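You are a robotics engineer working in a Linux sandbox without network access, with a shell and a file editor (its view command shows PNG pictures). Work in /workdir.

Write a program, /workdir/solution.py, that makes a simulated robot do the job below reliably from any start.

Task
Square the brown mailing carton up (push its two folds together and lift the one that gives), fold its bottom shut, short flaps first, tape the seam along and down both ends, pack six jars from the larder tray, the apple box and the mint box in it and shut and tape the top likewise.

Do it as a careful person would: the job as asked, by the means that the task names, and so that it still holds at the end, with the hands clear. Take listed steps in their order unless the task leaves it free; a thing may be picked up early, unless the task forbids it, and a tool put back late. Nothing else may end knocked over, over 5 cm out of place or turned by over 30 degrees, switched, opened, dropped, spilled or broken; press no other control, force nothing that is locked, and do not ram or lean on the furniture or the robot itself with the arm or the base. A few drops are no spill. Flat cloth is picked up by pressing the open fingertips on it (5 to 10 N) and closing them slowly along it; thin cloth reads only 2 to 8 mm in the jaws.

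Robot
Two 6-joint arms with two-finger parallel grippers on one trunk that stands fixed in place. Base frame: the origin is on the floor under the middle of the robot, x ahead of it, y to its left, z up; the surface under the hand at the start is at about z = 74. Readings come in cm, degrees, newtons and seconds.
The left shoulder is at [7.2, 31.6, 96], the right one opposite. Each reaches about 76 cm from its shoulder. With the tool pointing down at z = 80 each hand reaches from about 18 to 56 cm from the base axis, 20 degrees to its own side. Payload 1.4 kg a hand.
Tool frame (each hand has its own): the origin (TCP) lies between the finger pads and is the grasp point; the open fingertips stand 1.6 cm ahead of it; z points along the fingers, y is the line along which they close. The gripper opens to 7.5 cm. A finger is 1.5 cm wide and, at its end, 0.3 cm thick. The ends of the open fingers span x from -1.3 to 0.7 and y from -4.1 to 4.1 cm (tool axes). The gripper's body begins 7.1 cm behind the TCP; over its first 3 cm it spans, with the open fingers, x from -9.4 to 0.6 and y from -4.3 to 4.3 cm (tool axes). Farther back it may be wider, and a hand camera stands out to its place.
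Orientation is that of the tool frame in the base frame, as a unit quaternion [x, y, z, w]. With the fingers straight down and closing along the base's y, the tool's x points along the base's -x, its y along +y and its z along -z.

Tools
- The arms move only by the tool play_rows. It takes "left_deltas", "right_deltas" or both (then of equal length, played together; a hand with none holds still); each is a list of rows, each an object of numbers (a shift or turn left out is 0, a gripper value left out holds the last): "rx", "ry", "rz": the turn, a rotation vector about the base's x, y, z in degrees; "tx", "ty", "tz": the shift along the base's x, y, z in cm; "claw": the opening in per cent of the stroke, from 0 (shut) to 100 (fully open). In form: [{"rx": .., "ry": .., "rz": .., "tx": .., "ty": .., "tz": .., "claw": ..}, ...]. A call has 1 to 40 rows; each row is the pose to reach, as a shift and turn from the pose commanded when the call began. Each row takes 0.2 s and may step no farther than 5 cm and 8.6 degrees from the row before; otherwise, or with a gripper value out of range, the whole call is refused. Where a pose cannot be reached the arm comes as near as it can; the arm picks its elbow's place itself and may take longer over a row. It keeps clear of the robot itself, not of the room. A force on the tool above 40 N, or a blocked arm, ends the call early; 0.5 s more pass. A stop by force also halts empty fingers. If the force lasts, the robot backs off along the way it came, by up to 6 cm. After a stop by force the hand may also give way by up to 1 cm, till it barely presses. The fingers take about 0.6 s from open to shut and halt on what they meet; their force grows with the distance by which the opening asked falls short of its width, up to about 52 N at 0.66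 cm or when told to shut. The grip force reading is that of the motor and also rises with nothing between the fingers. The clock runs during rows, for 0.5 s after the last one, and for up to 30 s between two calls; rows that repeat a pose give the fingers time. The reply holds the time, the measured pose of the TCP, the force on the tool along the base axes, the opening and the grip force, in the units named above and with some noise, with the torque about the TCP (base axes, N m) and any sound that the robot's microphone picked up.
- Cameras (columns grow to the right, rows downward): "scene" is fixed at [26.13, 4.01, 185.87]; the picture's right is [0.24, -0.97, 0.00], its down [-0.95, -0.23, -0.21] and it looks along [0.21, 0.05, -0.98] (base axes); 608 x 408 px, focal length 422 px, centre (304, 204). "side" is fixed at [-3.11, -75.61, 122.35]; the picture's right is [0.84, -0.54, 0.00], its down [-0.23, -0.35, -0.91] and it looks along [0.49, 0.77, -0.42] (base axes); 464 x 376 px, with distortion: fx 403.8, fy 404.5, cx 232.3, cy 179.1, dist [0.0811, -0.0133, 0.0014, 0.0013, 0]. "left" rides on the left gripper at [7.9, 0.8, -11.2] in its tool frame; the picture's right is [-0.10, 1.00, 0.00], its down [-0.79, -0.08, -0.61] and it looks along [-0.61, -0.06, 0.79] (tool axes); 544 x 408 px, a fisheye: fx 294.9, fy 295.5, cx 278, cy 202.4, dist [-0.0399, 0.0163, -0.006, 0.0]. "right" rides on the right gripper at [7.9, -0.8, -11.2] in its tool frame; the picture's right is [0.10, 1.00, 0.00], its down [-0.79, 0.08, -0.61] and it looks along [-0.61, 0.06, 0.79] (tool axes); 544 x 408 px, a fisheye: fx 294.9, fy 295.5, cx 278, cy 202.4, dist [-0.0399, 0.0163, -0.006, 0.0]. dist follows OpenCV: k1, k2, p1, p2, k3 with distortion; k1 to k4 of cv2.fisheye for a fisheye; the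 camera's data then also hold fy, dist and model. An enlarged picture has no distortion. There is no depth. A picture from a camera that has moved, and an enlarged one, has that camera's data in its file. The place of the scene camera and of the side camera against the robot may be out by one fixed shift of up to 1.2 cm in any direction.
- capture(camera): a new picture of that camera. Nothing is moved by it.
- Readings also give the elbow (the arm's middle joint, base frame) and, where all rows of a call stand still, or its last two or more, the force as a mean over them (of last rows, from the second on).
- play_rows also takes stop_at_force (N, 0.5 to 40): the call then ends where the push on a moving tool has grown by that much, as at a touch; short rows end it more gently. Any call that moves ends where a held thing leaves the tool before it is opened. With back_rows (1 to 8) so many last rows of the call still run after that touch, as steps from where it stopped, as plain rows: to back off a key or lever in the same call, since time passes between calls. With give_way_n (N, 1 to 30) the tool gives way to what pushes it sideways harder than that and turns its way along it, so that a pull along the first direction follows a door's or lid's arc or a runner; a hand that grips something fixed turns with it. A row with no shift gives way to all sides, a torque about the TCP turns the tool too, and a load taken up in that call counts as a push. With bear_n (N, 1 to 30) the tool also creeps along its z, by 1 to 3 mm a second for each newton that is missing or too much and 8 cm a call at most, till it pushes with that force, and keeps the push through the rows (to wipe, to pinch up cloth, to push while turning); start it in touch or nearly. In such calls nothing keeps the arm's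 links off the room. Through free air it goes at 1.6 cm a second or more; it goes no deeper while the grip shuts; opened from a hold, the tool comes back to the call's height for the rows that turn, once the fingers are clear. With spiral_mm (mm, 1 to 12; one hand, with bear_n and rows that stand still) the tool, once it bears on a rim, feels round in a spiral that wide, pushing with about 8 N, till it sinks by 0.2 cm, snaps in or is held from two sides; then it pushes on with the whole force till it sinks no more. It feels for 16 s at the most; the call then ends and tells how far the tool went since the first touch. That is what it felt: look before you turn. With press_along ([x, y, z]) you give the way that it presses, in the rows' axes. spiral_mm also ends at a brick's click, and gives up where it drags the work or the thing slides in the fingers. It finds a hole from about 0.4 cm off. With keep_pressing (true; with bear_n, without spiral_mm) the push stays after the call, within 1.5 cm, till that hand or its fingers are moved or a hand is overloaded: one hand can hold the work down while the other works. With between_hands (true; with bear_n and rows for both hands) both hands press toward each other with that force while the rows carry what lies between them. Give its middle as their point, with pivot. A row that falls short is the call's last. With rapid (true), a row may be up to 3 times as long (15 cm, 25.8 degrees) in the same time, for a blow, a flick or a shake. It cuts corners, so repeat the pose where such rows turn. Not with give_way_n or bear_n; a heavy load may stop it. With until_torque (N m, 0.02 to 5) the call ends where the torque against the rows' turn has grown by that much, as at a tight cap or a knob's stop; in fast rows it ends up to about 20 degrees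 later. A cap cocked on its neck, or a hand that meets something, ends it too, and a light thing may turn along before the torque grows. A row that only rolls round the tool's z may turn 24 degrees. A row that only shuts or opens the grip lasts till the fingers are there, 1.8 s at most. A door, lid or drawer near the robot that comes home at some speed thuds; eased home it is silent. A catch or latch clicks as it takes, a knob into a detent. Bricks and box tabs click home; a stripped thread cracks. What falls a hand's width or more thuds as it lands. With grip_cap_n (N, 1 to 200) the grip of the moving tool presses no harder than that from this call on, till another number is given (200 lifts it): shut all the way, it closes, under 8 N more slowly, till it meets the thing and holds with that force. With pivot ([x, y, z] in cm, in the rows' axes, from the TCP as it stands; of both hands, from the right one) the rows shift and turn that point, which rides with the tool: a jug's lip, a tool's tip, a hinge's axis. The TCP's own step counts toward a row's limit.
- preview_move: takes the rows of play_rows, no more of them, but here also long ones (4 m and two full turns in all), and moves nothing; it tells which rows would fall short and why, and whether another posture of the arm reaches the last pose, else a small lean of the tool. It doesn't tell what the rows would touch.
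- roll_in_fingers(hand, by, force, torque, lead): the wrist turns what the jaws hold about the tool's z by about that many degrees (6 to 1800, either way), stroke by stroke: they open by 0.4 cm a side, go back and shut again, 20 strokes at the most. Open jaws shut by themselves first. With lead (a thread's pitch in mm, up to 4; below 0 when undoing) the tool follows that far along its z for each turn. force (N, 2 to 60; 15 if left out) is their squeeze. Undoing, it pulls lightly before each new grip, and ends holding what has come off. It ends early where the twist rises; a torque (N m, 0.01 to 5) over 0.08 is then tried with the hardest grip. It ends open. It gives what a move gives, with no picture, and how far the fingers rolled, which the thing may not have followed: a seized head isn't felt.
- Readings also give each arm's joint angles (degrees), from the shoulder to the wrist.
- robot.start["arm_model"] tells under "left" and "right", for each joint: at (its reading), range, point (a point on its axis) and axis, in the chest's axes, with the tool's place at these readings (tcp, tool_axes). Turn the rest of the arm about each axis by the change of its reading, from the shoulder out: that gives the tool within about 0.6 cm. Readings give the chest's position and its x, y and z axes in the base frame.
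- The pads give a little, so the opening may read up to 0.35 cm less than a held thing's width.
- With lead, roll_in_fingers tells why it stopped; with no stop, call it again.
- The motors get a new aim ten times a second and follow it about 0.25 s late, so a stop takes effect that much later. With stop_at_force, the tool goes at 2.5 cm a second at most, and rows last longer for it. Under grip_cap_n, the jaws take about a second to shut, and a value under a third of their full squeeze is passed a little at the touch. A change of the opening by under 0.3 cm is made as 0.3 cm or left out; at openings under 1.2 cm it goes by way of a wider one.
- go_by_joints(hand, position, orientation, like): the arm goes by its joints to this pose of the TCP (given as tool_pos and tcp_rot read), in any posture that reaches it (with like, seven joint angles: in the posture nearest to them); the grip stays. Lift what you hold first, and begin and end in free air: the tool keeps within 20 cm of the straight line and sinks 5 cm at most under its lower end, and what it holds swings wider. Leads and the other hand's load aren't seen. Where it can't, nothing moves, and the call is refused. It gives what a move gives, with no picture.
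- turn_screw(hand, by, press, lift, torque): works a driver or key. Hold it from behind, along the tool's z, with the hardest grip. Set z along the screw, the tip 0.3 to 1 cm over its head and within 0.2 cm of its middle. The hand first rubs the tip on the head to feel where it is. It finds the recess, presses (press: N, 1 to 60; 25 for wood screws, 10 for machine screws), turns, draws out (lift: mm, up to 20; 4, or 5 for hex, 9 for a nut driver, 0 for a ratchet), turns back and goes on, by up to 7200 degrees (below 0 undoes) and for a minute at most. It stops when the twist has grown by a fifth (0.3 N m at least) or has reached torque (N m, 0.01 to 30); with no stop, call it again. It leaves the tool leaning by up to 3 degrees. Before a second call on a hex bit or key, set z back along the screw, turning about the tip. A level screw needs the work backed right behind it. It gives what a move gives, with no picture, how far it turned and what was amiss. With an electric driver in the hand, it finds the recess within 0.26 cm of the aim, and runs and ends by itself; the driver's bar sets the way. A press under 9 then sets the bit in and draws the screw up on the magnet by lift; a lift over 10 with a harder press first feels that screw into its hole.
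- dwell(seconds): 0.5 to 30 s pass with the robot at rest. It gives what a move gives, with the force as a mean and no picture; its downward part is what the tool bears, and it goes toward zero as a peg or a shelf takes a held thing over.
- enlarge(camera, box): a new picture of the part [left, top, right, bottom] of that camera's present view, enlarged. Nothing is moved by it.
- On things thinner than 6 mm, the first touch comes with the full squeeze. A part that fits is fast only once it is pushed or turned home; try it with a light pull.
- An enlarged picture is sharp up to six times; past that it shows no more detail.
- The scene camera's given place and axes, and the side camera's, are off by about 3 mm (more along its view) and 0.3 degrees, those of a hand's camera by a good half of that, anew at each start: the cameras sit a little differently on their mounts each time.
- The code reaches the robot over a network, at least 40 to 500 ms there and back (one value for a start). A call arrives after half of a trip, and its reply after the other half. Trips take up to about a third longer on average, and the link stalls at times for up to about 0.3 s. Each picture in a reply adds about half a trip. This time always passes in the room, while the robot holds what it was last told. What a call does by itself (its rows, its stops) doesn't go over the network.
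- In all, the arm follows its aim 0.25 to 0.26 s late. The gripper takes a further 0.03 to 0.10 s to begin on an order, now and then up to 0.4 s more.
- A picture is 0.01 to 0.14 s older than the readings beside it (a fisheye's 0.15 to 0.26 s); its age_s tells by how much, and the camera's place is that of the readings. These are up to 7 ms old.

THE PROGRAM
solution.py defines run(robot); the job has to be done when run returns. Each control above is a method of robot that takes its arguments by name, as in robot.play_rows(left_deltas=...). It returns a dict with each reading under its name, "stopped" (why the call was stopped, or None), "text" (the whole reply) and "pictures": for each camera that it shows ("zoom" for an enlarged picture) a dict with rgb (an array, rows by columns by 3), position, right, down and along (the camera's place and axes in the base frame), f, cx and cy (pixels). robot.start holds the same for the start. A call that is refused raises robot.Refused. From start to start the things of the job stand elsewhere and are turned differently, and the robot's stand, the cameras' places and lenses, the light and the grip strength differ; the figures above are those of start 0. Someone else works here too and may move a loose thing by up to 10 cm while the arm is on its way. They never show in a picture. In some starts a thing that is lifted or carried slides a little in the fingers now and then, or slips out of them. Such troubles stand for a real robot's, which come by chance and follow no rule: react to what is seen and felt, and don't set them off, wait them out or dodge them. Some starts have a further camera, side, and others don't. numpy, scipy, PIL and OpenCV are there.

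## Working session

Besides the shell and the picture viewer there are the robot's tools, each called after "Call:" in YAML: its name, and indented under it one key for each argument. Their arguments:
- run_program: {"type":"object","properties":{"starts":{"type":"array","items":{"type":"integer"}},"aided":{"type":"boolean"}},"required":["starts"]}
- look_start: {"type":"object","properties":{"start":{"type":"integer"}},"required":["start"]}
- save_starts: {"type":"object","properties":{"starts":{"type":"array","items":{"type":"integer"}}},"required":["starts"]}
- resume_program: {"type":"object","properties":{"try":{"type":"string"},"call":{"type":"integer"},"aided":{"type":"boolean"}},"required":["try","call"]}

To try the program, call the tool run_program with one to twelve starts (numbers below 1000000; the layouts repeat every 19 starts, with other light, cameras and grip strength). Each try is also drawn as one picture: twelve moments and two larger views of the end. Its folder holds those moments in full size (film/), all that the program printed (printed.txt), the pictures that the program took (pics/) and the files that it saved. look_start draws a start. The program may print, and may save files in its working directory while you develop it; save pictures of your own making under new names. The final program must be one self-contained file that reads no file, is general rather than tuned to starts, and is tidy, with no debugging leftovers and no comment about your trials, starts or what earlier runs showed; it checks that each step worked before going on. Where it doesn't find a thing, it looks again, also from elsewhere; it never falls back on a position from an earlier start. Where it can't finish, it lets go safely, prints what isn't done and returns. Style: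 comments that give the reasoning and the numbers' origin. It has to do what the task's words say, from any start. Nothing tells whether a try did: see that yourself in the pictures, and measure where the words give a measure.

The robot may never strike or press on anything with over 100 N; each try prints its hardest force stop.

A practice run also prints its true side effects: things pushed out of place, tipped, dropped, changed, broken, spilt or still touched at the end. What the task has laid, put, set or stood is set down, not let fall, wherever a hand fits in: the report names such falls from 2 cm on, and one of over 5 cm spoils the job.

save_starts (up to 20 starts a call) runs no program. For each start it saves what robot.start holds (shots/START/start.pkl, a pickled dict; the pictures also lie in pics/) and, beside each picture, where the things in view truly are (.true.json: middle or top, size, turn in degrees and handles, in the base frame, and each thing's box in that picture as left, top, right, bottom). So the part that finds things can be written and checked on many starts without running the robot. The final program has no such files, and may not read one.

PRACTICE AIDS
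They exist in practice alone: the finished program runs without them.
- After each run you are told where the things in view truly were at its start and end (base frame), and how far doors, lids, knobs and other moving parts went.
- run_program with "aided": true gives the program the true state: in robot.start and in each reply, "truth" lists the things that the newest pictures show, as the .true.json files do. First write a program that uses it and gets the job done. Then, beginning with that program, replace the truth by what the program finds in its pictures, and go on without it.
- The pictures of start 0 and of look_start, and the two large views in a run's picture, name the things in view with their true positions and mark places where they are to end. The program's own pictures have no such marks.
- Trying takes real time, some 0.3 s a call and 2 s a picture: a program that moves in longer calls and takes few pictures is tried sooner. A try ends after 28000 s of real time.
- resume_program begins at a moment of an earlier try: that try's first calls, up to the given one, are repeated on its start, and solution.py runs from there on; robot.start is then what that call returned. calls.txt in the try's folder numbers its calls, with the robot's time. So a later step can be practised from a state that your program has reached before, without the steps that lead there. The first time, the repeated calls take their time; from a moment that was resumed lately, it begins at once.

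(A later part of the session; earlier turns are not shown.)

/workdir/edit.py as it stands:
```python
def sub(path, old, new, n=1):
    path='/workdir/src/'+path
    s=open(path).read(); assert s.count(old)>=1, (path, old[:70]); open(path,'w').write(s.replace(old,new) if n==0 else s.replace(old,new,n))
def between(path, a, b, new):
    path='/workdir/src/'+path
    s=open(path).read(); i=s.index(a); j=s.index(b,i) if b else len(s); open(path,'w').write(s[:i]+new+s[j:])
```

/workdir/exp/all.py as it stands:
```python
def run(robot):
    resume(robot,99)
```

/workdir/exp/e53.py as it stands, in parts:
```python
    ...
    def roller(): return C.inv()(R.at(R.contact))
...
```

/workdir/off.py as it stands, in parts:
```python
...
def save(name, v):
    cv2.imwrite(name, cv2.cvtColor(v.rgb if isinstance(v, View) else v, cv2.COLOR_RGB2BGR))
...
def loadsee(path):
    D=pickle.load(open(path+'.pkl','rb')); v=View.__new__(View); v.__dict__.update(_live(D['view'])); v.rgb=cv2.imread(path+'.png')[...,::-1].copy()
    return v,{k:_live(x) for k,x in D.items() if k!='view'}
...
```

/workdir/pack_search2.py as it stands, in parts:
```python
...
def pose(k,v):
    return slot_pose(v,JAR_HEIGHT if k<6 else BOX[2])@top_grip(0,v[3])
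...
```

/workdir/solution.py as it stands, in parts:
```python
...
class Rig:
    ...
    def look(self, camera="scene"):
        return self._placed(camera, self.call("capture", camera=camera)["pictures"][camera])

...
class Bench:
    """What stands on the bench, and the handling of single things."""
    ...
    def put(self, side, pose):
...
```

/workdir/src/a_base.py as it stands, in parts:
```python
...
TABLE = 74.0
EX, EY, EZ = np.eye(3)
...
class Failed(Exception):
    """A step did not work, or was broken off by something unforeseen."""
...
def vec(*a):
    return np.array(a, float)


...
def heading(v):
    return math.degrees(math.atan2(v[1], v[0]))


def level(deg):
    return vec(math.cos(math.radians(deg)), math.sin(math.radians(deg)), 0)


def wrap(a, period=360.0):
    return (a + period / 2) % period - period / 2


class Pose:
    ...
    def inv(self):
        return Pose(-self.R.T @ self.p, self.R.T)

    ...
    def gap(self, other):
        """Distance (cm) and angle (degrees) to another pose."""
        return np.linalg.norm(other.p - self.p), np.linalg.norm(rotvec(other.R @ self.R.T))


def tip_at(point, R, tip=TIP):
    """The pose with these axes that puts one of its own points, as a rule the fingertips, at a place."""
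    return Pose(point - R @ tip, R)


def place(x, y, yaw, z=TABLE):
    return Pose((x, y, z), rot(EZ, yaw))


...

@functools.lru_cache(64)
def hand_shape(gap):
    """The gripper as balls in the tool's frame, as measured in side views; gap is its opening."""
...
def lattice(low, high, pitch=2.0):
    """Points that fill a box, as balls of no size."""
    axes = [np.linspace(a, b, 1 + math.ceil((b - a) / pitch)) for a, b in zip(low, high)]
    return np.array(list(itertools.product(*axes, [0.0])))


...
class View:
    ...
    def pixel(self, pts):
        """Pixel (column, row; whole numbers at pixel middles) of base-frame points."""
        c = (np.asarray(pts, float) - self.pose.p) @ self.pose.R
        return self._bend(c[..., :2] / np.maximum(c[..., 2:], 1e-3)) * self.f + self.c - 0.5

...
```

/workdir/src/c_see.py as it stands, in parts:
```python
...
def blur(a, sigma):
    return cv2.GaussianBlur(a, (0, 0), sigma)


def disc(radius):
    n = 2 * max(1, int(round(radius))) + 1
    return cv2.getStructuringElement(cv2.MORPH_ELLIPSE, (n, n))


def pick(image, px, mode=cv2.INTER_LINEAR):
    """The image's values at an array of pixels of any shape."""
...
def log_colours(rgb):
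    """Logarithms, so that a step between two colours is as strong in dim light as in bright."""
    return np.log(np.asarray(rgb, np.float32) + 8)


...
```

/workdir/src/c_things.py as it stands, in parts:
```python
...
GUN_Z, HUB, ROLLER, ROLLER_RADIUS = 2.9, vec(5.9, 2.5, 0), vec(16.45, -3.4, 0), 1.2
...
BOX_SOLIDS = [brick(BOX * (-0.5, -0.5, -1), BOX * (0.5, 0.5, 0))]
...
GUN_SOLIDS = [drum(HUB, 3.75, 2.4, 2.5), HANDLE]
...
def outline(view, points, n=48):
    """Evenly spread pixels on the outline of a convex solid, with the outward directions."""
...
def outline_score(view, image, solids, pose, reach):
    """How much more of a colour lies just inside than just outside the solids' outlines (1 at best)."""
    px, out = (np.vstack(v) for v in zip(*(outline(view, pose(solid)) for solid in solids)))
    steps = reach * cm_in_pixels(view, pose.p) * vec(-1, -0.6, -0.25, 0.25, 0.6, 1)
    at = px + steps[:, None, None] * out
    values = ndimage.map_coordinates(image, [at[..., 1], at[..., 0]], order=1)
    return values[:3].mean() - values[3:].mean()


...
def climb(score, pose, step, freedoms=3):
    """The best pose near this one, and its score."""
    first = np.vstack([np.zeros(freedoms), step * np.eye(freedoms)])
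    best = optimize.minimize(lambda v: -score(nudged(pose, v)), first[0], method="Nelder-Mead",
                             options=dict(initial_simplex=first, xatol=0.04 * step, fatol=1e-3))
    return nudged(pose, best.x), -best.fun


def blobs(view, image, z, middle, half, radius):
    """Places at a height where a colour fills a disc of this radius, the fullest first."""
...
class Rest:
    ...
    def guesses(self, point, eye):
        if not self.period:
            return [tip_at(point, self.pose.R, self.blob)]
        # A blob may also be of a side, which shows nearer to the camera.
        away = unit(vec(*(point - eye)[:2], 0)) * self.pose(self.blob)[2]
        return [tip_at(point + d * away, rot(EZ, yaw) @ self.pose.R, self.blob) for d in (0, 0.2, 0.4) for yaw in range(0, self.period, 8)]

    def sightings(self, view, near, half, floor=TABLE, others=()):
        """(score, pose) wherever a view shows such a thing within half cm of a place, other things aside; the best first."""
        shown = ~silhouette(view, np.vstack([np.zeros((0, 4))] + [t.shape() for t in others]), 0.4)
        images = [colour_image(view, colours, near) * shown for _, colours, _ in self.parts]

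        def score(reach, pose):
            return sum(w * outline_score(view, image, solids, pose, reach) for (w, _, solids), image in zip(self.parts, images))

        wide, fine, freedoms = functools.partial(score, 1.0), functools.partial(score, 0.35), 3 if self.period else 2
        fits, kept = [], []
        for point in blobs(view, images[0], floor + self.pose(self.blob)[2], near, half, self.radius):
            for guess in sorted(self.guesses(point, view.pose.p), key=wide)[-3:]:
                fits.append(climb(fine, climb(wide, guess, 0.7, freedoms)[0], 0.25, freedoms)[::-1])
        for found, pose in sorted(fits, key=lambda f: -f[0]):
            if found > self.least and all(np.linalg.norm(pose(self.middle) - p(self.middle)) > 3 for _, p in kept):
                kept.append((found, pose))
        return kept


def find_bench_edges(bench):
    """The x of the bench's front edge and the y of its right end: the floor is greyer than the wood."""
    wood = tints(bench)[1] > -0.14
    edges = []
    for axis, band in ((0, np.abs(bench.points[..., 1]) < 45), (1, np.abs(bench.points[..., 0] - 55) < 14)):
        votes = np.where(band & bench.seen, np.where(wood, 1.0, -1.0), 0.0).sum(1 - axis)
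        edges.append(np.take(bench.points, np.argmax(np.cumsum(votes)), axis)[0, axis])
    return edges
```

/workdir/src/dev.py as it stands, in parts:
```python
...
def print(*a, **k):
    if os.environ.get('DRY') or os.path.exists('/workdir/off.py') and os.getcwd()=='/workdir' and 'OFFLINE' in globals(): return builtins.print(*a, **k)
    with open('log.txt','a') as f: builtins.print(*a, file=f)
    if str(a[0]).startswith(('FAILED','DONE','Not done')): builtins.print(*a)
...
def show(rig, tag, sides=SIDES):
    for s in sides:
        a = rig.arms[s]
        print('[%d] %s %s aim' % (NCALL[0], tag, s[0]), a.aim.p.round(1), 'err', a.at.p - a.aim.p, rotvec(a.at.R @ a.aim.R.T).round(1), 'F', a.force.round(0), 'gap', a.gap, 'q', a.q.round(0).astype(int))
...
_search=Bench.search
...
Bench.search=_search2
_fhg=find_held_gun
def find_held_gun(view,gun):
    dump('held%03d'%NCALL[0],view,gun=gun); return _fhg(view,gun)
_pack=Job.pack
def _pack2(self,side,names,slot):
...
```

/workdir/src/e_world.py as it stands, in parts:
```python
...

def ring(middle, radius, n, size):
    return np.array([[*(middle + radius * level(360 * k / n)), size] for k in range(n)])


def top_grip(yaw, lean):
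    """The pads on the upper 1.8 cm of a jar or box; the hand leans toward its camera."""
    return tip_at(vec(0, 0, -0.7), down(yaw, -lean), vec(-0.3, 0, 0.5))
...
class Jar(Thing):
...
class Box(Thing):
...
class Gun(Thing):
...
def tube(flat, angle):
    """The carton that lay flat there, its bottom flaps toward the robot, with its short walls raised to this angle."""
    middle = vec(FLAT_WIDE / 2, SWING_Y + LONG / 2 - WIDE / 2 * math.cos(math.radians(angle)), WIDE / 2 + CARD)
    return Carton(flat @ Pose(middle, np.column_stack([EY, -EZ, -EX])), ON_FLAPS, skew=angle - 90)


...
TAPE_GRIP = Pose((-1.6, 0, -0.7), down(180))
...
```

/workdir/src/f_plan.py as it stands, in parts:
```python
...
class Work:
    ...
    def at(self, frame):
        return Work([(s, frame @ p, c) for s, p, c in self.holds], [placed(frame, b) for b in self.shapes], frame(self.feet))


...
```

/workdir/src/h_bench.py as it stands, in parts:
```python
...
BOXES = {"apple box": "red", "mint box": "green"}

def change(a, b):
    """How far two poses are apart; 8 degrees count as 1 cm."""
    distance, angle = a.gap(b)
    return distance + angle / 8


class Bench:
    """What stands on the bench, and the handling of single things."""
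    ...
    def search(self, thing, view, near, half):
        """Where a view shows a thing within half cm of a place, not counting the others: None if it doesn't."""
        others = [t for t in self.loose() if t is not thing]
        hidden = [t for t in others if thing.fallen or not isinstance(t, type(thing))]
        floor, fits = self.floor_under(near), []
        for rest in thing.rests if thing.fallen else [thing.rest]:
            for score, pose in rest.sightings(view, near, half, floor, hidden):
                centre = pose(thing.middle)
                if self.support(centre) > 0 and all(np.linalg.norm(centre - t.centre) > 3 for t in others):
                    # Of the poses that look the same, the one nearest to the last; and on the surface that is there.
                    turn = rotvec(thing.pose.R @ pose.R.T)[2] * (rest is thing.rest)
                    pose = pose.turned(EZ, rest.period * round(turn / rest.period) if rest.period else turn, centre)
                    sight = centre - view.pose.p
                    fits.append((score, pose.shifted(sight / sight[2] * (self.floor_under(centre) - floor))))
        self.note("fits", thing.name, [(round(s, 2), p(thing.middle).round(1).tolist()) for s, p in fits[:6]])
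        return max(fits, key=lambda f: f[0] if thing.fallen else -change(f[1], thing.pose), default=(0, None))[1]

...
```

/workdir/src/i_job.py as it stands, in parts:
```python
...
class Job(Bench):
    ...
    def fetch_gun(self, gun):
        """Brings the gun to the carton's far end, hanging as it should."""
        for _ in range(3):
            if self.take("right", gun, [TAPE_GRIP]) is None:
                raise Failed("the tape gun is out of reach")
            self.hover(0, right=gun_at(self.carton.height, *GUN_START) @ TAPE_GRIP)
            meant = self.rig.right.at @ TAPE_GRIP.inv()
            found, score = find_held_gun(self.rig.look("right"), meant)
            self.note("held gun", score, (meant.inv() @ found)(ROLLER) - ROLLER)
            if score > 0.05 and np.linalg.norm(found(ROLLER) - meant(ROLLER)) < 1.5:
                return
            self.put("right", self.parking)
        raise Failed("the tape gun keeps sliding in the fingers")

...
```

View /workdir/v.png

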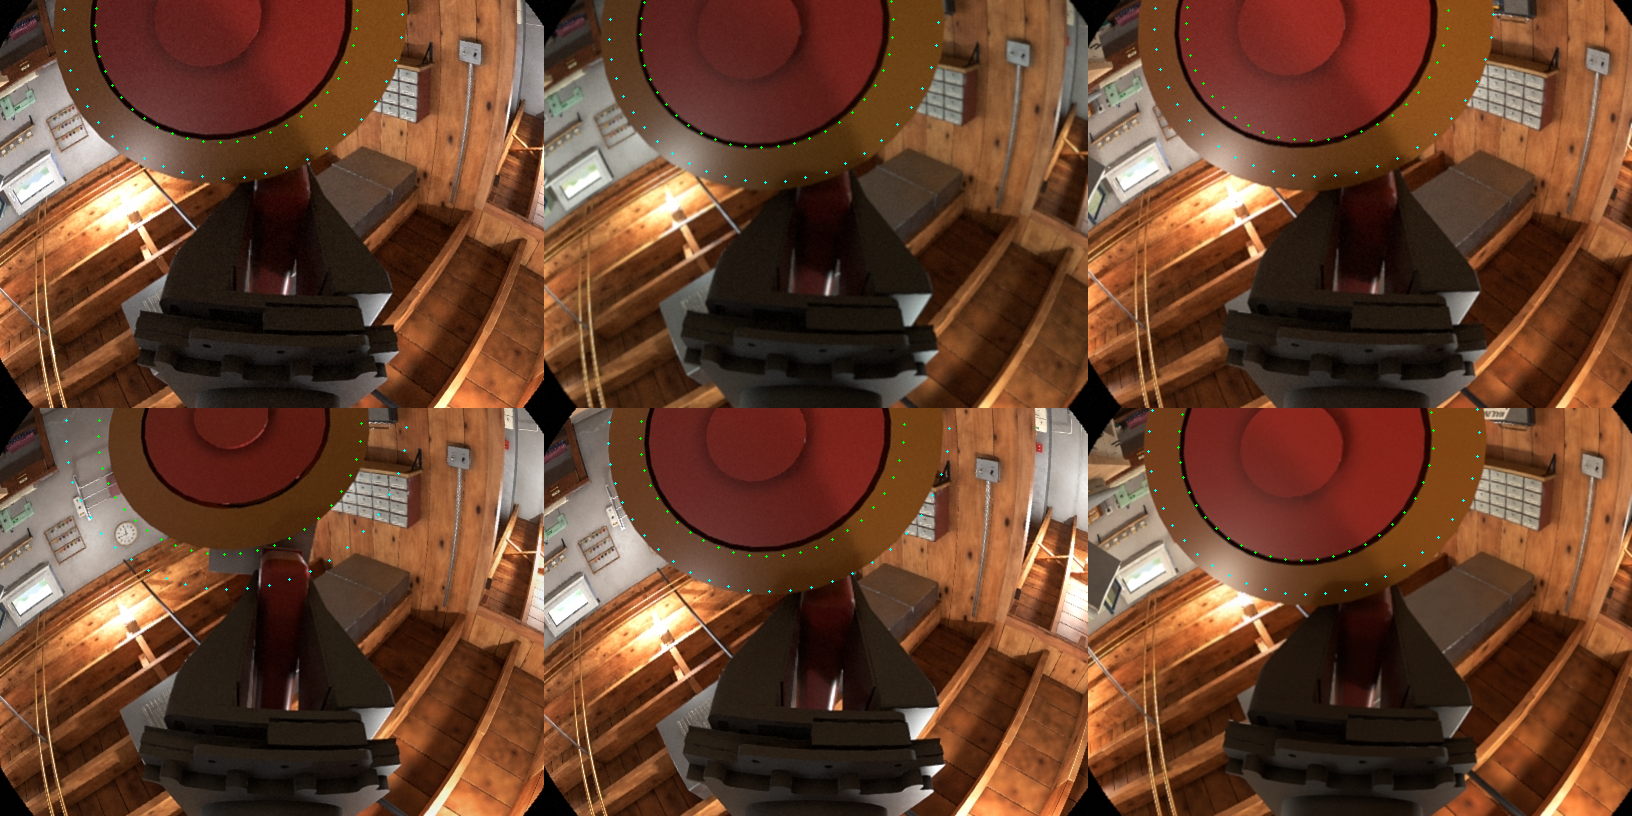

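```bash
cd /workdir && cat > k.py <<'EOF'
exec(open('off.py').read())
import time
def find_hub(view, gun):
    grey = log_colours(view.rgb.max(-1))
    dark = np.minimum(cv2.morphologyEx(blur(grey, 1.0), cv2.MORPH_BLACKHAT, disc(7)), 0.8)
    circle = ring(HUB + 2.4 * EZ, 3.85, 72, 0)[:, :3]
    shift = np.zeros(3)
    for half, pitch, soft in ((1.2, 0.15, 4), (0.2, 0.04, 1)):
        shifts = shift + lattice(-half * np.ones(3), half * np.ones(3), pitch)[:, :3]
        scores = pick(blur(dark, soft), view.pixel(gun(circle + shifts[:, None]))).mean(1)
        shift = shifts[scores.argmax()]
    return shift, scores.max()
for f in sorted(glob.glob('runs/059*/held*.pkl')):
    v,D=loadsee(f[:-4])
    if D['thing'].name!='gun': continue
    g=D['grip']
    if g.gap(TAPE_GRIP)[1]>1: continue
    meant=D['arm'].at@g.inv()
    t0=time.time(); found,score=find_hub(v,meant)
    t=D['true']; mid=vec(2.33,1.62,0)
    print(f[5:-4],'score %.2f'%score,found.round(2),'| true centre',None if t is None else (meant.R.T@(np.array(t['centre'])-meant(mid))).round(1),t and t.get('tilt'),'meant tilt %.0f'%math.degrees(math.acos(meant.R[2,2])),'%.1fs'%(time.time()-t0))
EOF
OMP_NUM_THREADS=1 python3 k.py
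```

```text
059_start41/held173 score 0.45 [ 0.08  0.22 -0.18] | true centre [-0.  -0.6  0.1] 91 meant tilt 91 0.1s
059_start41/held197 score 0.43 [ 0.49  0.3  -0.86] | true centre [ 0.5  0.6 -0.2] 4 meant tilt 0 0.1s
059_start41/held478 score 0.45 [ 0.08  0.26 -0.33] | true centre [ 0.3 -0.6 -0.1] 90 meant tilt 90 0.1s
059_start41/held487 score 0.45 [ 0.04  0.34 -0.37] | true centre [-0.   0.9 -0.1] 0 meant tilt 0 0.1s
059_start41/held506 score 0.47 [-0.11  0.26 -0.45] | true centre [ 0.2 -0.7 -0.2] 91 meant tilt 90 0.1s
059_start41/held529 score 0.47 [-0.11  0.22 -0.48] | true centre [-0.2  0.8 -0.2] 0 meant tilt 1 0.1s
059_start42/held154 score 0.10 [-1.36 -1.28 -1.4 ] | true centre None None meant tilt 92 0.1s
059_start42/held171 score 0.04 [-1.01 -1.01 -0.34] | true centre None None meant tilt 2 0.1s
059_start43/held158 score 0.45 [-0.07  0.26 -0.18] | true centre [ 0.5 -1.1  0.1] 91 meant tilt 91 0.1s
059_start43/held183 score 0.44 [-0.08  0.19 -0.12] | true centre [0.7 1.  0.1] 1 meant tilt 1 0.1s
059_start44/held148 score 0.47 [-0.04  0.19 -0.19] | true centre [-0.3 -0.5 -0.2] 91 meant tilt 90 0.1s
059_start44/held173 score 0.47 [-0.11  0.15 -0.15] | true centre [-0.3  0.8  0.1] 1 meant tilt 0 0.1s
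059_start44/held418 score 0.48 [-0.15  0.19 -0.38] | true centre [-0.3 -0.4 -0.3] 91 meant tilt 90 0.1s
059_start44/held443 score 0.42 [ 0.82  0.19 -1.06] | true centre [ 0.5  0.8 -0.5] 5 meant tilt 0 0.1s
059_start46/held153 score 0.47 [-0.19  0.41 -0.04] | true centre [-0.5  0.2  0.4] 91 meant tilt 90 0.1s
059_start46/held177 score 0.47 [-0.19  0.3   0.  ] | true centre [-0.7  0.3  0.2] 0 meant tilt 0 0.1s
059_start46/held396 score 0.47 [-0.19  0.34 -0.27] | true centre [-0.4  0.1  0.1] 91 meant tilt 90 0.1s
059_start46/held420 score 0.47 [-0.23  0.3  -0.23] | true centre [-0.7  0.2  0.1] 0 meant tilt 0 0.1s
059_start47/held155 score 0.12 [ 0.41 -1.2  -0.86] | true centre [-0.4  0.5 -2.9] 107 meant tilt 90 0.1s
059_start47/held157 score 0.15 [ 1.2   0.33 -1.4 ] | true centre [-0.2 -0.3 -2.6] 18 meant tilt 0 0.1s
059_start47/held173 score 0.47 [-0.15  0.26 -0.19] | true centre [-0.5  0.6 -0.2] 91 meant tilt 90 0.1s
059_start47/held197 score 0.15 [ 1.4   0.65 -1.4 ] | true centre [ 1.7 -0.4  0. ] 3 meant tilt 0 0.1s
059_start47/held487 score 0.48 [-0.22  0.3  -0.86] | true centre [-0.4  0.5 -0.6] 94 meant tilt 91 0.1s
059_start47/held510 score 0.47 [-0.22  0.26 -0.67] | true centre [-0.2 -0.3 -0.3] 2 meant tilt 0 0.1s
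059_start47/held529 score 0.49 [-0.26  0.3  -0.03] | true centre [-0.4  0.4 -0.1] 91 meant tilt 90 0.1s
059_start47/held552 score 0.48 [-0.26  0.26  0.  ] | true centre [-0.3 -0.5  0.3] 0 meant tilt 0 0.1s
059_start47/held571 score 0.49 [-0.34  0.26 -0.23] | true centre [-0.5  0.4 -0.3] 91 meant tilt 91 0.1s
059_start47/held594 score 0.45 [ 0.38  0.26 -0.29] | true centre [ 0.2 -0.4  0. ] 1 meant tilt 0 0.1s
059_start51/held160 score 0.45 [-0.03  0.26 -0.14] | true centre [ 0.1 -0.9  0. ] 91 meant tilt 91 0.1s
059_start51/held184 score 0.45 [ 0.04  0.22 -0.07] | true centre [ 0.1  1.1 -0.1] 0 meant tilt 1 0.1s
059_start51/held403 score 0.46 [-0.11  0.26 -0.26] | true centre [-0.1 -0.8 -0. ] 91 meant tilt 90 0.1s
059_start51/held427 score 0.46 [-0.11  0.22 -0.22] | true centre [ 0.  1. -0.] 0 meant tilt 0 0.1s
059_start52/held156 score 0.45 [ 0.04  0.26 -0.3 ] | true centre [-0.1 -0.  -0.6] 90 meant tilt 90 0.1s
059_start52/held180 score 0.44 [ 0.08  0.22 -0.22] | true centre [ 0.5  0.1 -0.1] 1 meant tilt 1 0.1s
059_start52/held412 score 0.45 [-0.03  0.22 -0.25] | true centre [-0.  -0.1 -0.5] 90 meant tilt 90 0.1s
059_start52/held436 score 0.45 [ 0.    0.26 -0.26] | true centre [ 0.5  0.1 -0.2] 0 meant tilt 1 0.1s
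059_start57/held167 score 0.50 [-0.26  0.07 -0.26] | true centre [-0.6 -0.3 -1. ] 91 meant tilt 90 0.1s
059_start57/held191 score 0.49 [-0.26  0.15 -0.26] | true centre [ 0.7 -0.   0.1] 0 meant tilt 0 0.1s
059_start57/held423 score 0.49 [-0.18  0.11 -0.33] | true centre [-0.2 -0.  -1. ] 91 meant tilt 90 0.1s
059_start57/held447 score 0.48 [-0.18  0.11 -0.33] | true centre [ 0.8  0.  -0. ] 0 meant tilt 0 0.1s
```

```bash
cd /workdir && cat edit.py && python3 - <<'EOF'
s=open('src/e_xfit.py').read()
i=s.index('\n\ndef find_held_gun')
open('src/e_xfit.py','w').write(s[:i])
from edit import *
sub('c_things.py','def find_bench_edges(bench):','''def gun_sits_right(view, gun):
    """Whether the dark ring round the held gun's hub shows where it should; half a centimetre there is one at the roller."""
    dark = np.minimum(cv2.morphologyEx(blur(log_colours(view.rgb.max(-1)), 1.0), cv2.MORPH_BLACKHAT, disc(7)), 0.8)
    circle, shift = ring(vec(5.8, 2.75, 2.17), 3.85, 72, 0)[:, :3], np.zeros(3)
    for half, pitch, soft in ((1.2, 0.15, 4), (0.2, 0.04, 1)):
        shifts = shift + lattice(-half * np.ones(3), half * np.ones(3), pitch)[:, :3]
        scores = pick(blur(dark, soft), view.pixel(gun(circle + shifts[:, None]))).mean(1)
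        shift = shifts[scores.argmax()]
    Bench.note(None, "hub", shift, float(scores.max()))
    return scores.max() > 0.28 and np.linalg.norm(shift) < 0.5


def find_bench_edges(bench):''')
between('i_job.py','            meant = self.rig.right.at @ TAPE_GRIP.inv()','            self.put("right", self.parking)\n        raise Failed("the tape gun keeps','''            if gun_sits_right(self.rig.look("right"), self.rig.right.at @ TAPE_GRIP.inv()):
                return
''')
sub('dev.py','''_fhg=find_held_gun
def find_held_gun(view,gun):''','''_fhg=gun_sits_right
def gun_sits_right(view,gun):''')
sub('e_world.py','''def ring(middle, radius, n, size):
    return np.array([[*(middle + radius * level(360 * k / n)), size] for k in range(n)])


''','')
sub('a_base.py','''@functools.lru_cache(64)
def hand_shape''','''def ring(middle, radius, n, size):
    return np.array([[*(middle + radius * level(360 * k / n)), size] for k in range(n)])


@functools.lru_cache(64)
def hand_shape''')
EOF
grep -n "def fetch_gun" -A14 src/i_job.py; grep -n "find_held_gun" *.py src/*.py exp/all.py | grep -v solution.py
```

```text
def sub(path, old, new, n=1):
    path='/workdir/src/'+path
    s=open(path).read(); assert s.count(old)>=1, (path, old[:70]); open(path,'w').write(s.replace(old,new) if n==0 else s.replace(old,new,n))
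def between(path, a, b, new):
    path='/workdir/src/'+path
    s=open(path).read(); i=s.index(a); j=s.index(b,i) if b else len(s); open(path,'w').write(s[:i]+new+s[j:])
374:    def fetch_gun(self, gun):
375-        """Brings the gun to the carton's far end, hanging as it should."""
376-        for _ in range(3):
377-            if self.take("right", gun, [TAPE_GRIP]) is None:
378-                raise Failed("the tape gun is out of reach")
379-            self.hover(0, right=gun_at(self.carton.height, *GUN_START) @ TAPE_GRIP)
380-            if gun_sits_right(self.rig.look("right"), self.rig.right.at @ TAPE_GRIP.inv()):
381-                return
382-            self.put("right", self.parking)
383-        raise Failed("the tape gun keeps sliding in the fingers")
384-
385-    def lay_strip(self):
386-        """One strip, with the left hand on the shut flaps and the gun in the right."""
387-        rig = self.rig
388-        strip = Strip(rig, self.carton)
dryall.py:52:G['find_held_gun']=lambda v,g:(g,1)
```

```bash
cd /workdir && sed -i "s/^G\['find_held_gun'\].*/G['gun_sits_right']=lambda v,g:True/" dryall.py && cat > k.py <<'EOF'
exec(open('off.py').read())
import time
def new(o):
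    t=Gun('tape gun') if o.name=='gun' else Box(o.name,BOXES[o.name]) if o.name in BOXES else Jar(o.name)
    t.pose=o.pose; return t
Bench.note=lambda self,*w: LOG.append(w)
rows=[]
for f in sorted(glob.glob('runs/059*/find*.pkl')):
    v,D=loadsee(f[:-4]); LOG=[]
    job=Job.__new__(Job); job.corner=vec(10,-75)
    job.things={n:(new(t) if isinstance(t,Thing) else t) for n,t in D['things'].items()}
    c=job.things.get('carton')
    if not isinstance(c,Carton): job.things['carton']=tube(place(45,0,0),2)
    th=job.things.get(D['thing'].name) or new(D['thing']); t0=time.time()
    r=_search(job,th,v,th.centre,7 if v.model else 20)
    mid=vec(2.33,1.62,0) if isinstance(th,Gun) else th.middle; t=D['true']
    e=None if r is None or t is None else (r(mid)-t['centre'])[:2].round(1)
    fits=LOG[0][2]
    print(f[14:-4],th.name[:5],v.model and 'h' or 'S',[s for s,_ in fits][:3],'moved',None if r is None else (r(mid)-th.pose(mid))[:2].round(1),'err',e,'' if t is None or r is None or isinstance(th,Jar) else '%.0f'%wrap(heading(r.R[:,0])-t['yaw'],180),'%.1fs'%(time.time()-t0))
EOF
OMP_NUM_THREADS=1 python3 k.py > p1.txt; wc -l p1.txt; grep -c None p1.txt; grep None p1.txt; awk '{print $2,$3}' p1.txt | sort | uniq -c; grep -v "jar" p1.txt | head -70 | cut -c1-110
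```

```text
0 p1.txt
0Traceback (most recent call last):
  File "/workdir/k.py", line 17, in <module>
    e=None if r is None or t is None else (r(mid)-t['centre'])[:2].round(1)
                                                  ~^^^^^^^^^^
TypeError: 'Pose' object is not subscriptable
```

```bash
cd /workdir && python3 - <<'EOF'
s=open('k.py').read()
s=s.replace("e=None if r is None or t is None else (r(mid)-t['centre'])[:2].round(1)","e=None if r is None or t is None else (r(mid)-t(mid))[:2].round(1)").replace("t['yaw']","heading(t.R[:,0])")
open('k.py','w').write(s)
EOF
OMP_NUM_THREADS=1 python3 k.py > p1.txt; wc -l p1.txt; grep None p1.txt; grep -v "jar" p1.txt | awk 'NR%2' | cut -c1-110; grep jar p1.txt | awk 'NR%5==0' | cut -c1-110
```

```text
143 p1.txt
42/find038 tape  h [] moved None err None  0.0s
42/find183 tape  h [] moved None err None  0.0s
42/find185 tape  S [] moved None err None  0.0s
42/find187 tape  S [] moved None err None  0.0s
42/find189 tape  S [] moved None err None  0.0s
43/find044 tape  h [] moved None err None  0.0s
43/find047 tape  S [np.float64(0.74)] moved [-0.  0.] err None  0.1s
44/find040 tape  h [] moved None err None  0.1s
44/find452 tape  h [] moved None err None  0.1s
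46/find040 tape  h [] moved None err None  0.0s
47/find040 tape  h [] moved None err None  0.0s
47/find043 tape  S [np.float64(0.76)] moved [-0. -0.] err None  0.1s
47/find476 tape  h [] moved None err None  0.0s
47/find478 tape  S [np.float64(0.77)] moved [0.9 1.5] err None  0.1s
51/find044 tape  h [] moved None err None  0.0s
52/find044 tape  h [] moved None err None  0.0s
52/find458 tape  S [np.float64(0.78)] moved [-0.2 -0. ] err None  0.2s
58/find044 tape  h [] moved None err None  0.1s
41/find044 tape  h [np.float64(0.63)] moved [0.4 0.2] err [ 0.6 -0.2] 1 0.1s
41/find358 apple h [np.float64(0.92)] moved [0.1 0.2] err [ 0.1 -0.4] 1 0.1s
41/find388 mint  h [np.float64(0.61)] moved [-0.1  1.4] err [-0.   0.9] -3 0.1s
41/find397 mint  h [np.float64(0.62)] moved [ 1.2 -1.3] err [-0.2  0.6] -2 0.2s
41/find405 mint  h [np.float64(0.74)] moved [-0.1 -1.4] err [ 0.  -0.5] 0 0.2s
41/find420 mint  h [np.float64(0.78)] moved [-0.1  0.2] err [-0.  -0.3] 0 0.1s
41/find499 tape  h [np.float64(0.64)] moved [ 0.1 -0.2] err [ 0.1 -0.2] 1 0.1s
41/find551 tape  S [np.float64(0.51)] moved [ 1.9 -1.6] err [ 0.9 -2.2] 1 0.2s
42/find041 tape  S [np.float64(0.79), np.float64(0.44)] moved [0. 0.] err [ 0.1 -0.3] 1 0.1s
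42/find183 tape  h [] moved None err None  0.0s
42/find187 tape  S [] moved None err None  0.0s
43/find044 tape  h [] moved None err None  0.0s
43/find151 tape  h [np.float64(0.68)] moved [-0.  -0.3] err [-0.3 -0.4] 1 0.1s
44/find043 tape  S [np.float64(0.83), np.float64(0.46)] moved [-0. -0.] err [ 0.1 -0.2] 1 0.1s
44/find325 apple h [np.float64(0.82)] moved [ 0.  -0.2] err [-0.  -0.3] 1 0.1s
44/find355 mint  h [np.float64(0.76)] moved [-0.4 -0.1] err [-0.2 -0.6] -0 0.1s
44/find452 tape  h [] moved None err None  0.1s
46/find040 tape  h [] moved None err None  0.0s
46/find146 tape  h [np.float64(0.64)] moved [-0.1 -0. ] err [ 0.3 -0.1] 1 0.1s
46/find333 mint  h [np.float64(0.77)] moved [0.2 0. ] err [ 0.4 -0.3] -0 0.1s
46/find429 tape  h [np.float64(0.61)] moved [0.  0.1] err [ 0.5 -0. ] 1 0.1s
47/find040 tape  h [] moved None err None  0.0s
47/find148 tape  h [np.float64(0.67)] moved [ 0.1 -0. ] err [ 0.  -0.1] 1 0.1s
47/find166 tape  h [np.float64(0.67)] moved [0.1 0.2] err [0.1 0. ] 1 0.1s
47/find400 mint  h [np.float64(0.76)] moved [ 1.6 -0. ] err [ 1.5 -0.2] 8 0.3s
47/find404 mint  h [np.float64(0.4)] moved [-2.5  0.6] err [ 1.  -0.2] 0 0.2s
47/find419 mint  h [np.float64(0.73)] moved [0.6 0. ] err [ 1.2 -0.5] -2 0.1s
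47/find478 tape  S [np.float64(0.77)] moved [0.9 1.5] err None  0.1s
47/find522 tape  h [np.float64(0.67)] moved [ 0.5 -0.1] err [ 0.2 -0.1] 1 0.1s
51/find044 tape  h [] moved None err None  0.0s
51/find153 tape  h [np.float64(0.66)] moved [-0.  -0.1] err [ 0.3 -0.3] 1 0.1s
51/find340 mint  h [np.float64(0.8)] moved [ 0.1 -0. ] err [ 0.4 -0.3] -0 0.1s
51/find436 tape  h [np.float64(0.6)] moved [-0.1 -0.1] err [ 0.3 -0.3] 1 0.1s
52/find044 tape  h [] moved None err None  0.0s
52/find149 tape  h [np.float64(0.68)] moved [ 0.1 -0.1] err [ 0.2 -0.1] 1 0.1s
52/find337 mint  h [np.float64(0.77)] moved [ 0.1 -0.1] err [ 0.2 -0.1] 1 0.2s
52/find405 tape  h [np.float64(0.68)] moved [ 0.2 -0.2] err [ 0.2 -0. ] 1 0.1s
52/find458 tape  S [np.float64(0.78)] moved [-0.2 -0. ] err None  0.2s
57/find160 tape  h [np.float64(0.67)] moved [ 0.2 -0. ] err [ 0.6 -0.1] 1 0.1s
57/find348 mint  h [np.float64(0.8)] moved [ 0.4 -0.1] err [ 0.8 -0. ] 0 0.2s
57/find416 tape  h [np.float64(0.68)] moved [ 0.1 -0.2] err [ 0.6 -0.1] 2 0.1s
57/find469 tape  S [np.float64(0.79)] moved [0.  0.2] err [ 0.3 -0.1] 1 0.1s
58/find047 tape  S [np.float64(0.87), np.float64(0.45)] moved [ 0. -0.] err [ 0.  -0.2] 1 0.1s
58/find161 tape  h [np.float64(0.56), np.float64(0.5)] moved [ 0.3 -8.1] err [-0.1 -0.2] 3 0.1s
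41/find292 jar 5 h [np.float64(0.8)] moved [-0.2  0. ] err [-0.1 -0.1]  0.0s
43/find236 jar 4 h [np.float64(0.71)] moved [-0.3 -0.1] err [-0.2 -0.4]  0.0s
44/find209 jar 4 h [np.float64(0.78)] moved [-0.   0.2] err [-0.  -0.1]  0.0s
44/find294 jar 0 h [np.float64(0.78)] moved [-0.3  0.3] err [-0.3 -0. ]  0.0s
46/find264 jar 1 h [np.float64(0.71)] moved [-0.4  0. ] err [-0.3 -0.3]  0.0s
47/find258 jar 5 h [np.float64(0.77)] moved [-0.5  0.3] err [-0.5  0.1]  0.0s
47/find335 jar 1 h [np.float64(0.76)] moved [-0.2  0. ] err [-0.4 -0.1]  0.0s
51/find254 jar 1 h [np.float64(0.78)] moved [ 0.5 -0.1] err [ 0.4 -0.3]  0.0s
52/find233 jar 0 h [np.float64(0.79)] moved [ 0.1 -0. ] err [-0.1  0.1]  0.0s
57/find227 jar 0 h [np.float64(0.73)] moved [-0.3  0.2] err [-0.3 -0.2]  0.0s
57/find312 jar 1 h [np.float64(0.71)] moved [-0.4  0.3] err [-0.4 -0. ]  0.0s
```

```bash
cd /workdir && cat > k2.py <<'EOF'
exec(open('off.py').read())
ims=[]
for f in ['44/find040','43/find044','44/find452','47/find476','47/find400','47/find404','41/find388','41/find551','41/find044']:
    v,D=loadsee('runs/059_start'+f); img=v.rgb.copy()
    t=D['true'] or D['thing'].pose
    for sol in (GUN_SOLIDS if D['thing'].name=='gun' else BOX_SOLIDS):
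        for p in outline(v,t(sol))[0]: cv2.circle(img,tuple(p.round().astype(int).tolist()),1,(0,255,255),-1)
    ims.append(cv2.resize(img,(544,408)))
save('v.png',np.vstack([np.hstack(ims[k:k+3]) for k in (0,3,6)]))
EOF
OMP_NUM_THREADS=1 python3 k2.py
```

```text
(no output)
```

View /workdir/v.png

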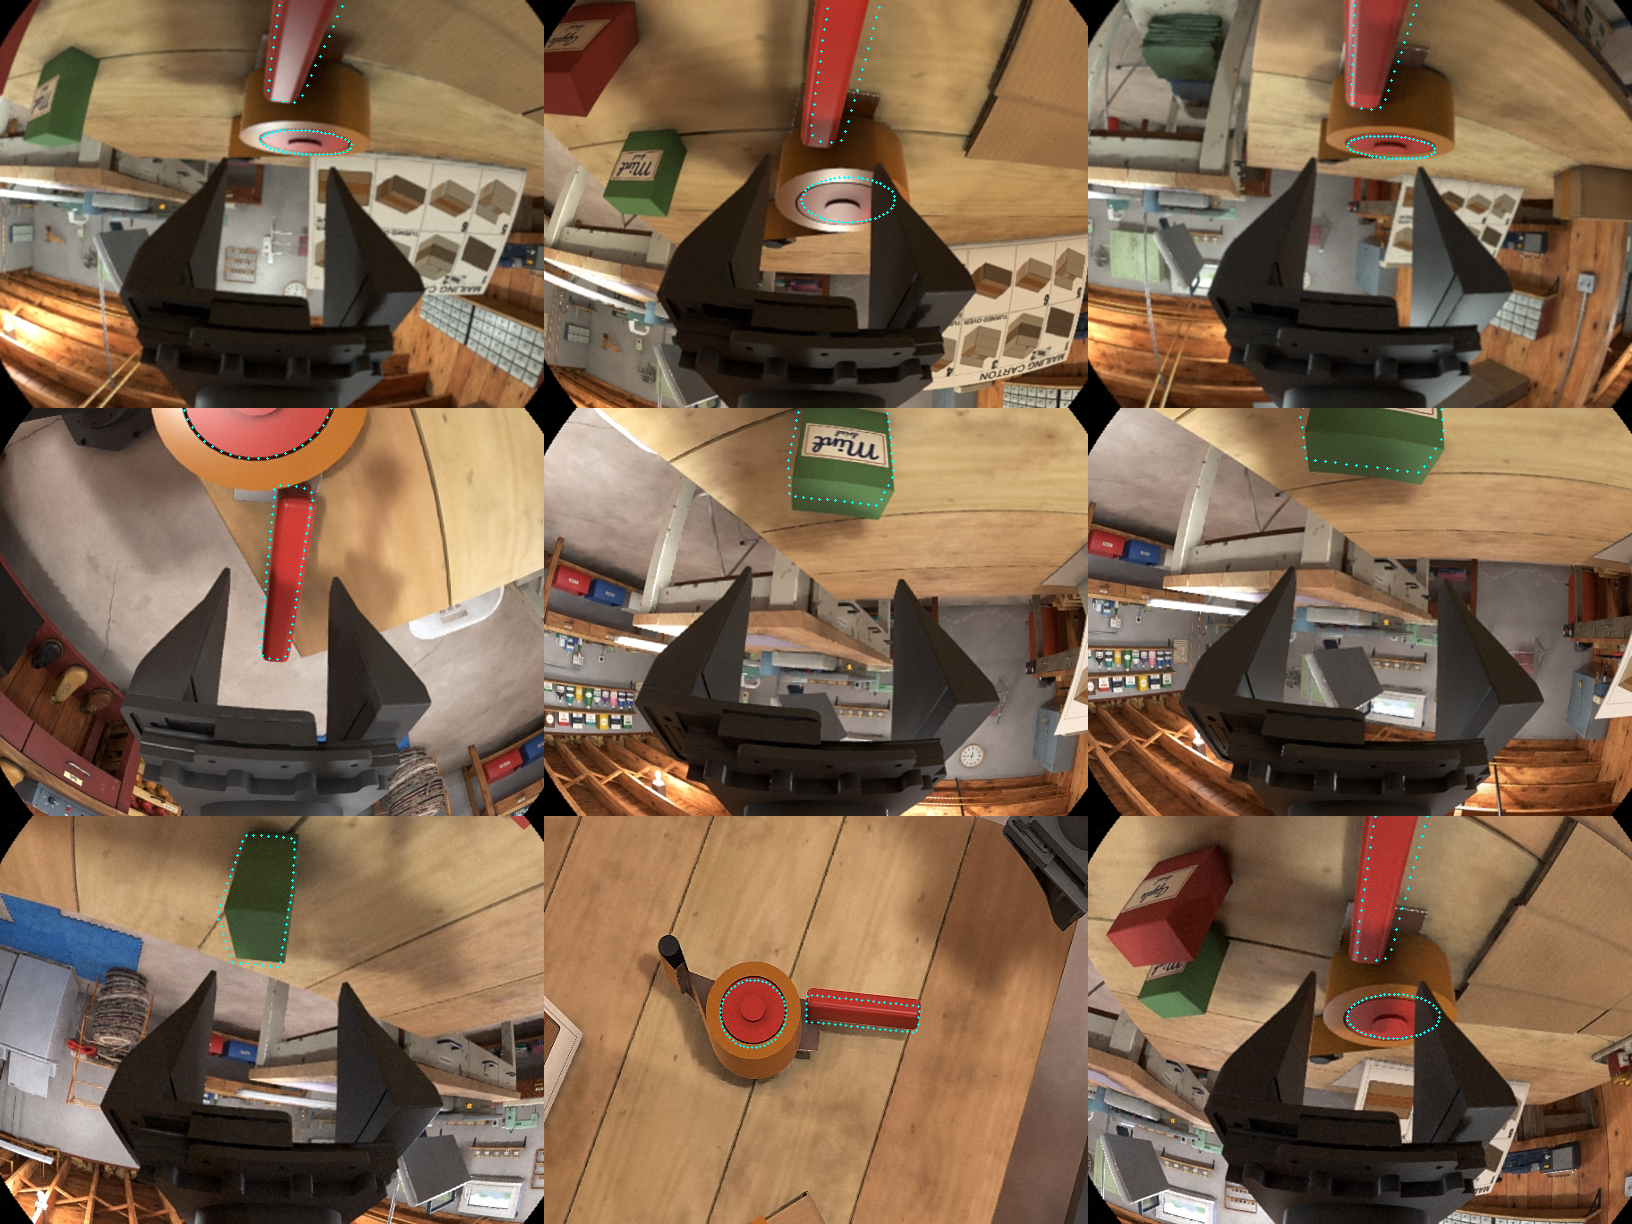

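```bash
cd /workdir && python3 - <<'EOF'
from edit import *
sub('c_things.py','''    values = ndimage.map_coordinates(image, [at[..., 1], at[..., 0]], order=1)
    return values[:3].mean() - values[3:].mean()''','''    values = ndimage.map_coordinates(image, [at[..., 1], at[..., 0]], order=1, cval=np.nan)
    found = values[:3].mean(0) - values[3:].mean(0)
    return np.nansum(found) / (0.3 * len(found) + 0.7 * np.isfinite(found).sum())''')
sub('c_things.py','''"""How much more of a colour lies just inside than just outside the solids' outlines (1 at best)."""''','''"""How much more of a colour lies just inside than just outside the solids' outlines (1 at best).
    What is out of the picture counts only a little against it."""''')
sub('c_things.py','''    def sightings(self, view, near, half, floor=TABLE, others=()):
        """(score, pose) wherever a view shows such a thing within half cm of a place, other things aside; the best first."""''','''    def sightings(self, view, near, half, floor=TABLE, others=(), last=()):
        """(score, pose) wherever a view shows such a thing within half cm of a place, other things aside; the best first.
        At a pose where it was last seen, less of it has to show."""''')
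between('c_things.py','        fits, kept = [], []','        for found, pose in sorted(fits','''        guesses = [g for point in blobs(view, images[0], floor + self.pose(self.blob)[2], near, half, self.radius)
                   for g in sorted(self.guesses(point, view.pose.p), key=wide)[-3:]]
        fits, kept = [climb(fine, climb(wide, g, 0.7, freedoms)[0], 0.25, freedoms)[::-1] for g in [*guesses, *last]], []
''')
sub('c_things.py','''            if found > self.least and all(''','''            least = self.least * (0.7 if any(change(pose, p) < 2 for p in last) else 1)
            if found > least and all(''')
sub('h_bench.py','''def change(a, b):
    """How far two poses are apart; 8 degrees count as 1 cm."""
    distance, angle = a.gap(b)
    return distance + angle / 8


''','')
sub('a_base.py','def tip_at(','''def change(a, b):
    """How far two poses are apart; 8 degrees count as 1 cm."""
    distance, angle = a.gap(b)
    return distance + angle / 8


def tip_at(''')
sub('h_bench.py','rest.sightings(view, near, half, floor, hidden):','rest.sightings(view, near, half, floor, hidden, [thing.pose] * (not thing.fallen)):')
EOF
cp p1.txt p2.txt; OMP_NUM_THREADS=1 python3 k.py | sed 's/np.float64//g' > p1.txt; grep None p1.txt; for f in $(grep 'moved None' p2.txt | cut -d' ' -f1); do grep $f p1.txt; done; python3 - <<'EOF'
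import re,numpy as np
for f in ('p2.txt','p1.txt'):
    E={}
    for l in open('/workdir/'+f):
        m=re.search(r'err \[\s*(\S+)\s+(\S+)\s*\]',l)
        if m: E.setdefault(l.split()[1],[]).append(np.hypot(float(m[1]),float(m[2])))
    print({k:(len(v),round(float(np.mean(v)),2),round(float(max(v)),1)) for k,v in E.items()})
EOF
```

```text
42/find183 tape  h [] moved None err None  0.0s
42/find185 tape  S [] moved None err None  0.0s
42/find187 tape  S [] moved None err None  0.0s
42/find189 tape  S [] moved None err None  0.0s
43/find047 tape  S [(0.74)] moved [-0.  0.] err None  0.2s
47/find043 tape  S [(0.76), (0.43)] moved [-0. -0.] err None  0.2s
47/find478 tape  S [(0.77)] moved [0.9 1.5] err None  0.1s
52/find458 tape  S [(0.78)] moved [-0.2 -0. ] err None  0.2s
42/find038 tape  h [(0.41)] moved [ 0.4 -0.1] err [ 0.5 -0.5] -0 0.0s
42/find183 tape  h [] moved None err None  0.0s
42/find185 tape  S [] moved None err None  0.0s
42/find187 tape  S [] moved None err None  0.0s
42/find189 tape  S [] moved None err None  0.0s
43/find044 tape  h [(0.33)] moved [ 0.5 -0.2] err [ 0.6 -0.7] -0 0.0s
44/find040 tape  h [(0.44)] moved [-0.4 -0.1] err [-0.3 -0.2] 0 0.1s
44/find452 tape  h [(0.67)] moved [ 0.3 -0.1] err [-0.6 -0.5] 0 0.1s
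46/find040 tape  h [(0.49)] moved [ 0.2 -0.1] err [ 0.5 -0.5] 0 0.0s
47/find040 tape  h [(0.47)] moved [ 0.2 -0.2] err [ 0.1 -0.4] -0 0.0s
47/find476 tape  h [(0.76)] moved [1.  1.6] err [ 0.  -0.1] 1 0.0s
51/find044 tape  h [(0.52)] moved [ 0.5 -0.1] err [ 0.8 -0.5] -0 0.0s
52/find044 tape  h [(0.47)] moved [ 0.2 -0.2] err [ 0.4 -0.2] -0 0.0s
58/find044 tape  h [(0.51)] moved [0.5 0. ] err [ 0.5 -0.2] 1 0.1s
{'tape': (42, 0.38, 2.4), 'jar': (55, 0.33, 1.0), 'apple': (8, 0.36, 0.6), 'mint': (20, 0.88, 3.6)}
{'tape': (52, 0.41, 2.4), 'jar': (55, 0.33, 1.0), 'apple': (8, 0.36, 0.6), 'mint': (20, 0.81, 2.5)}
```

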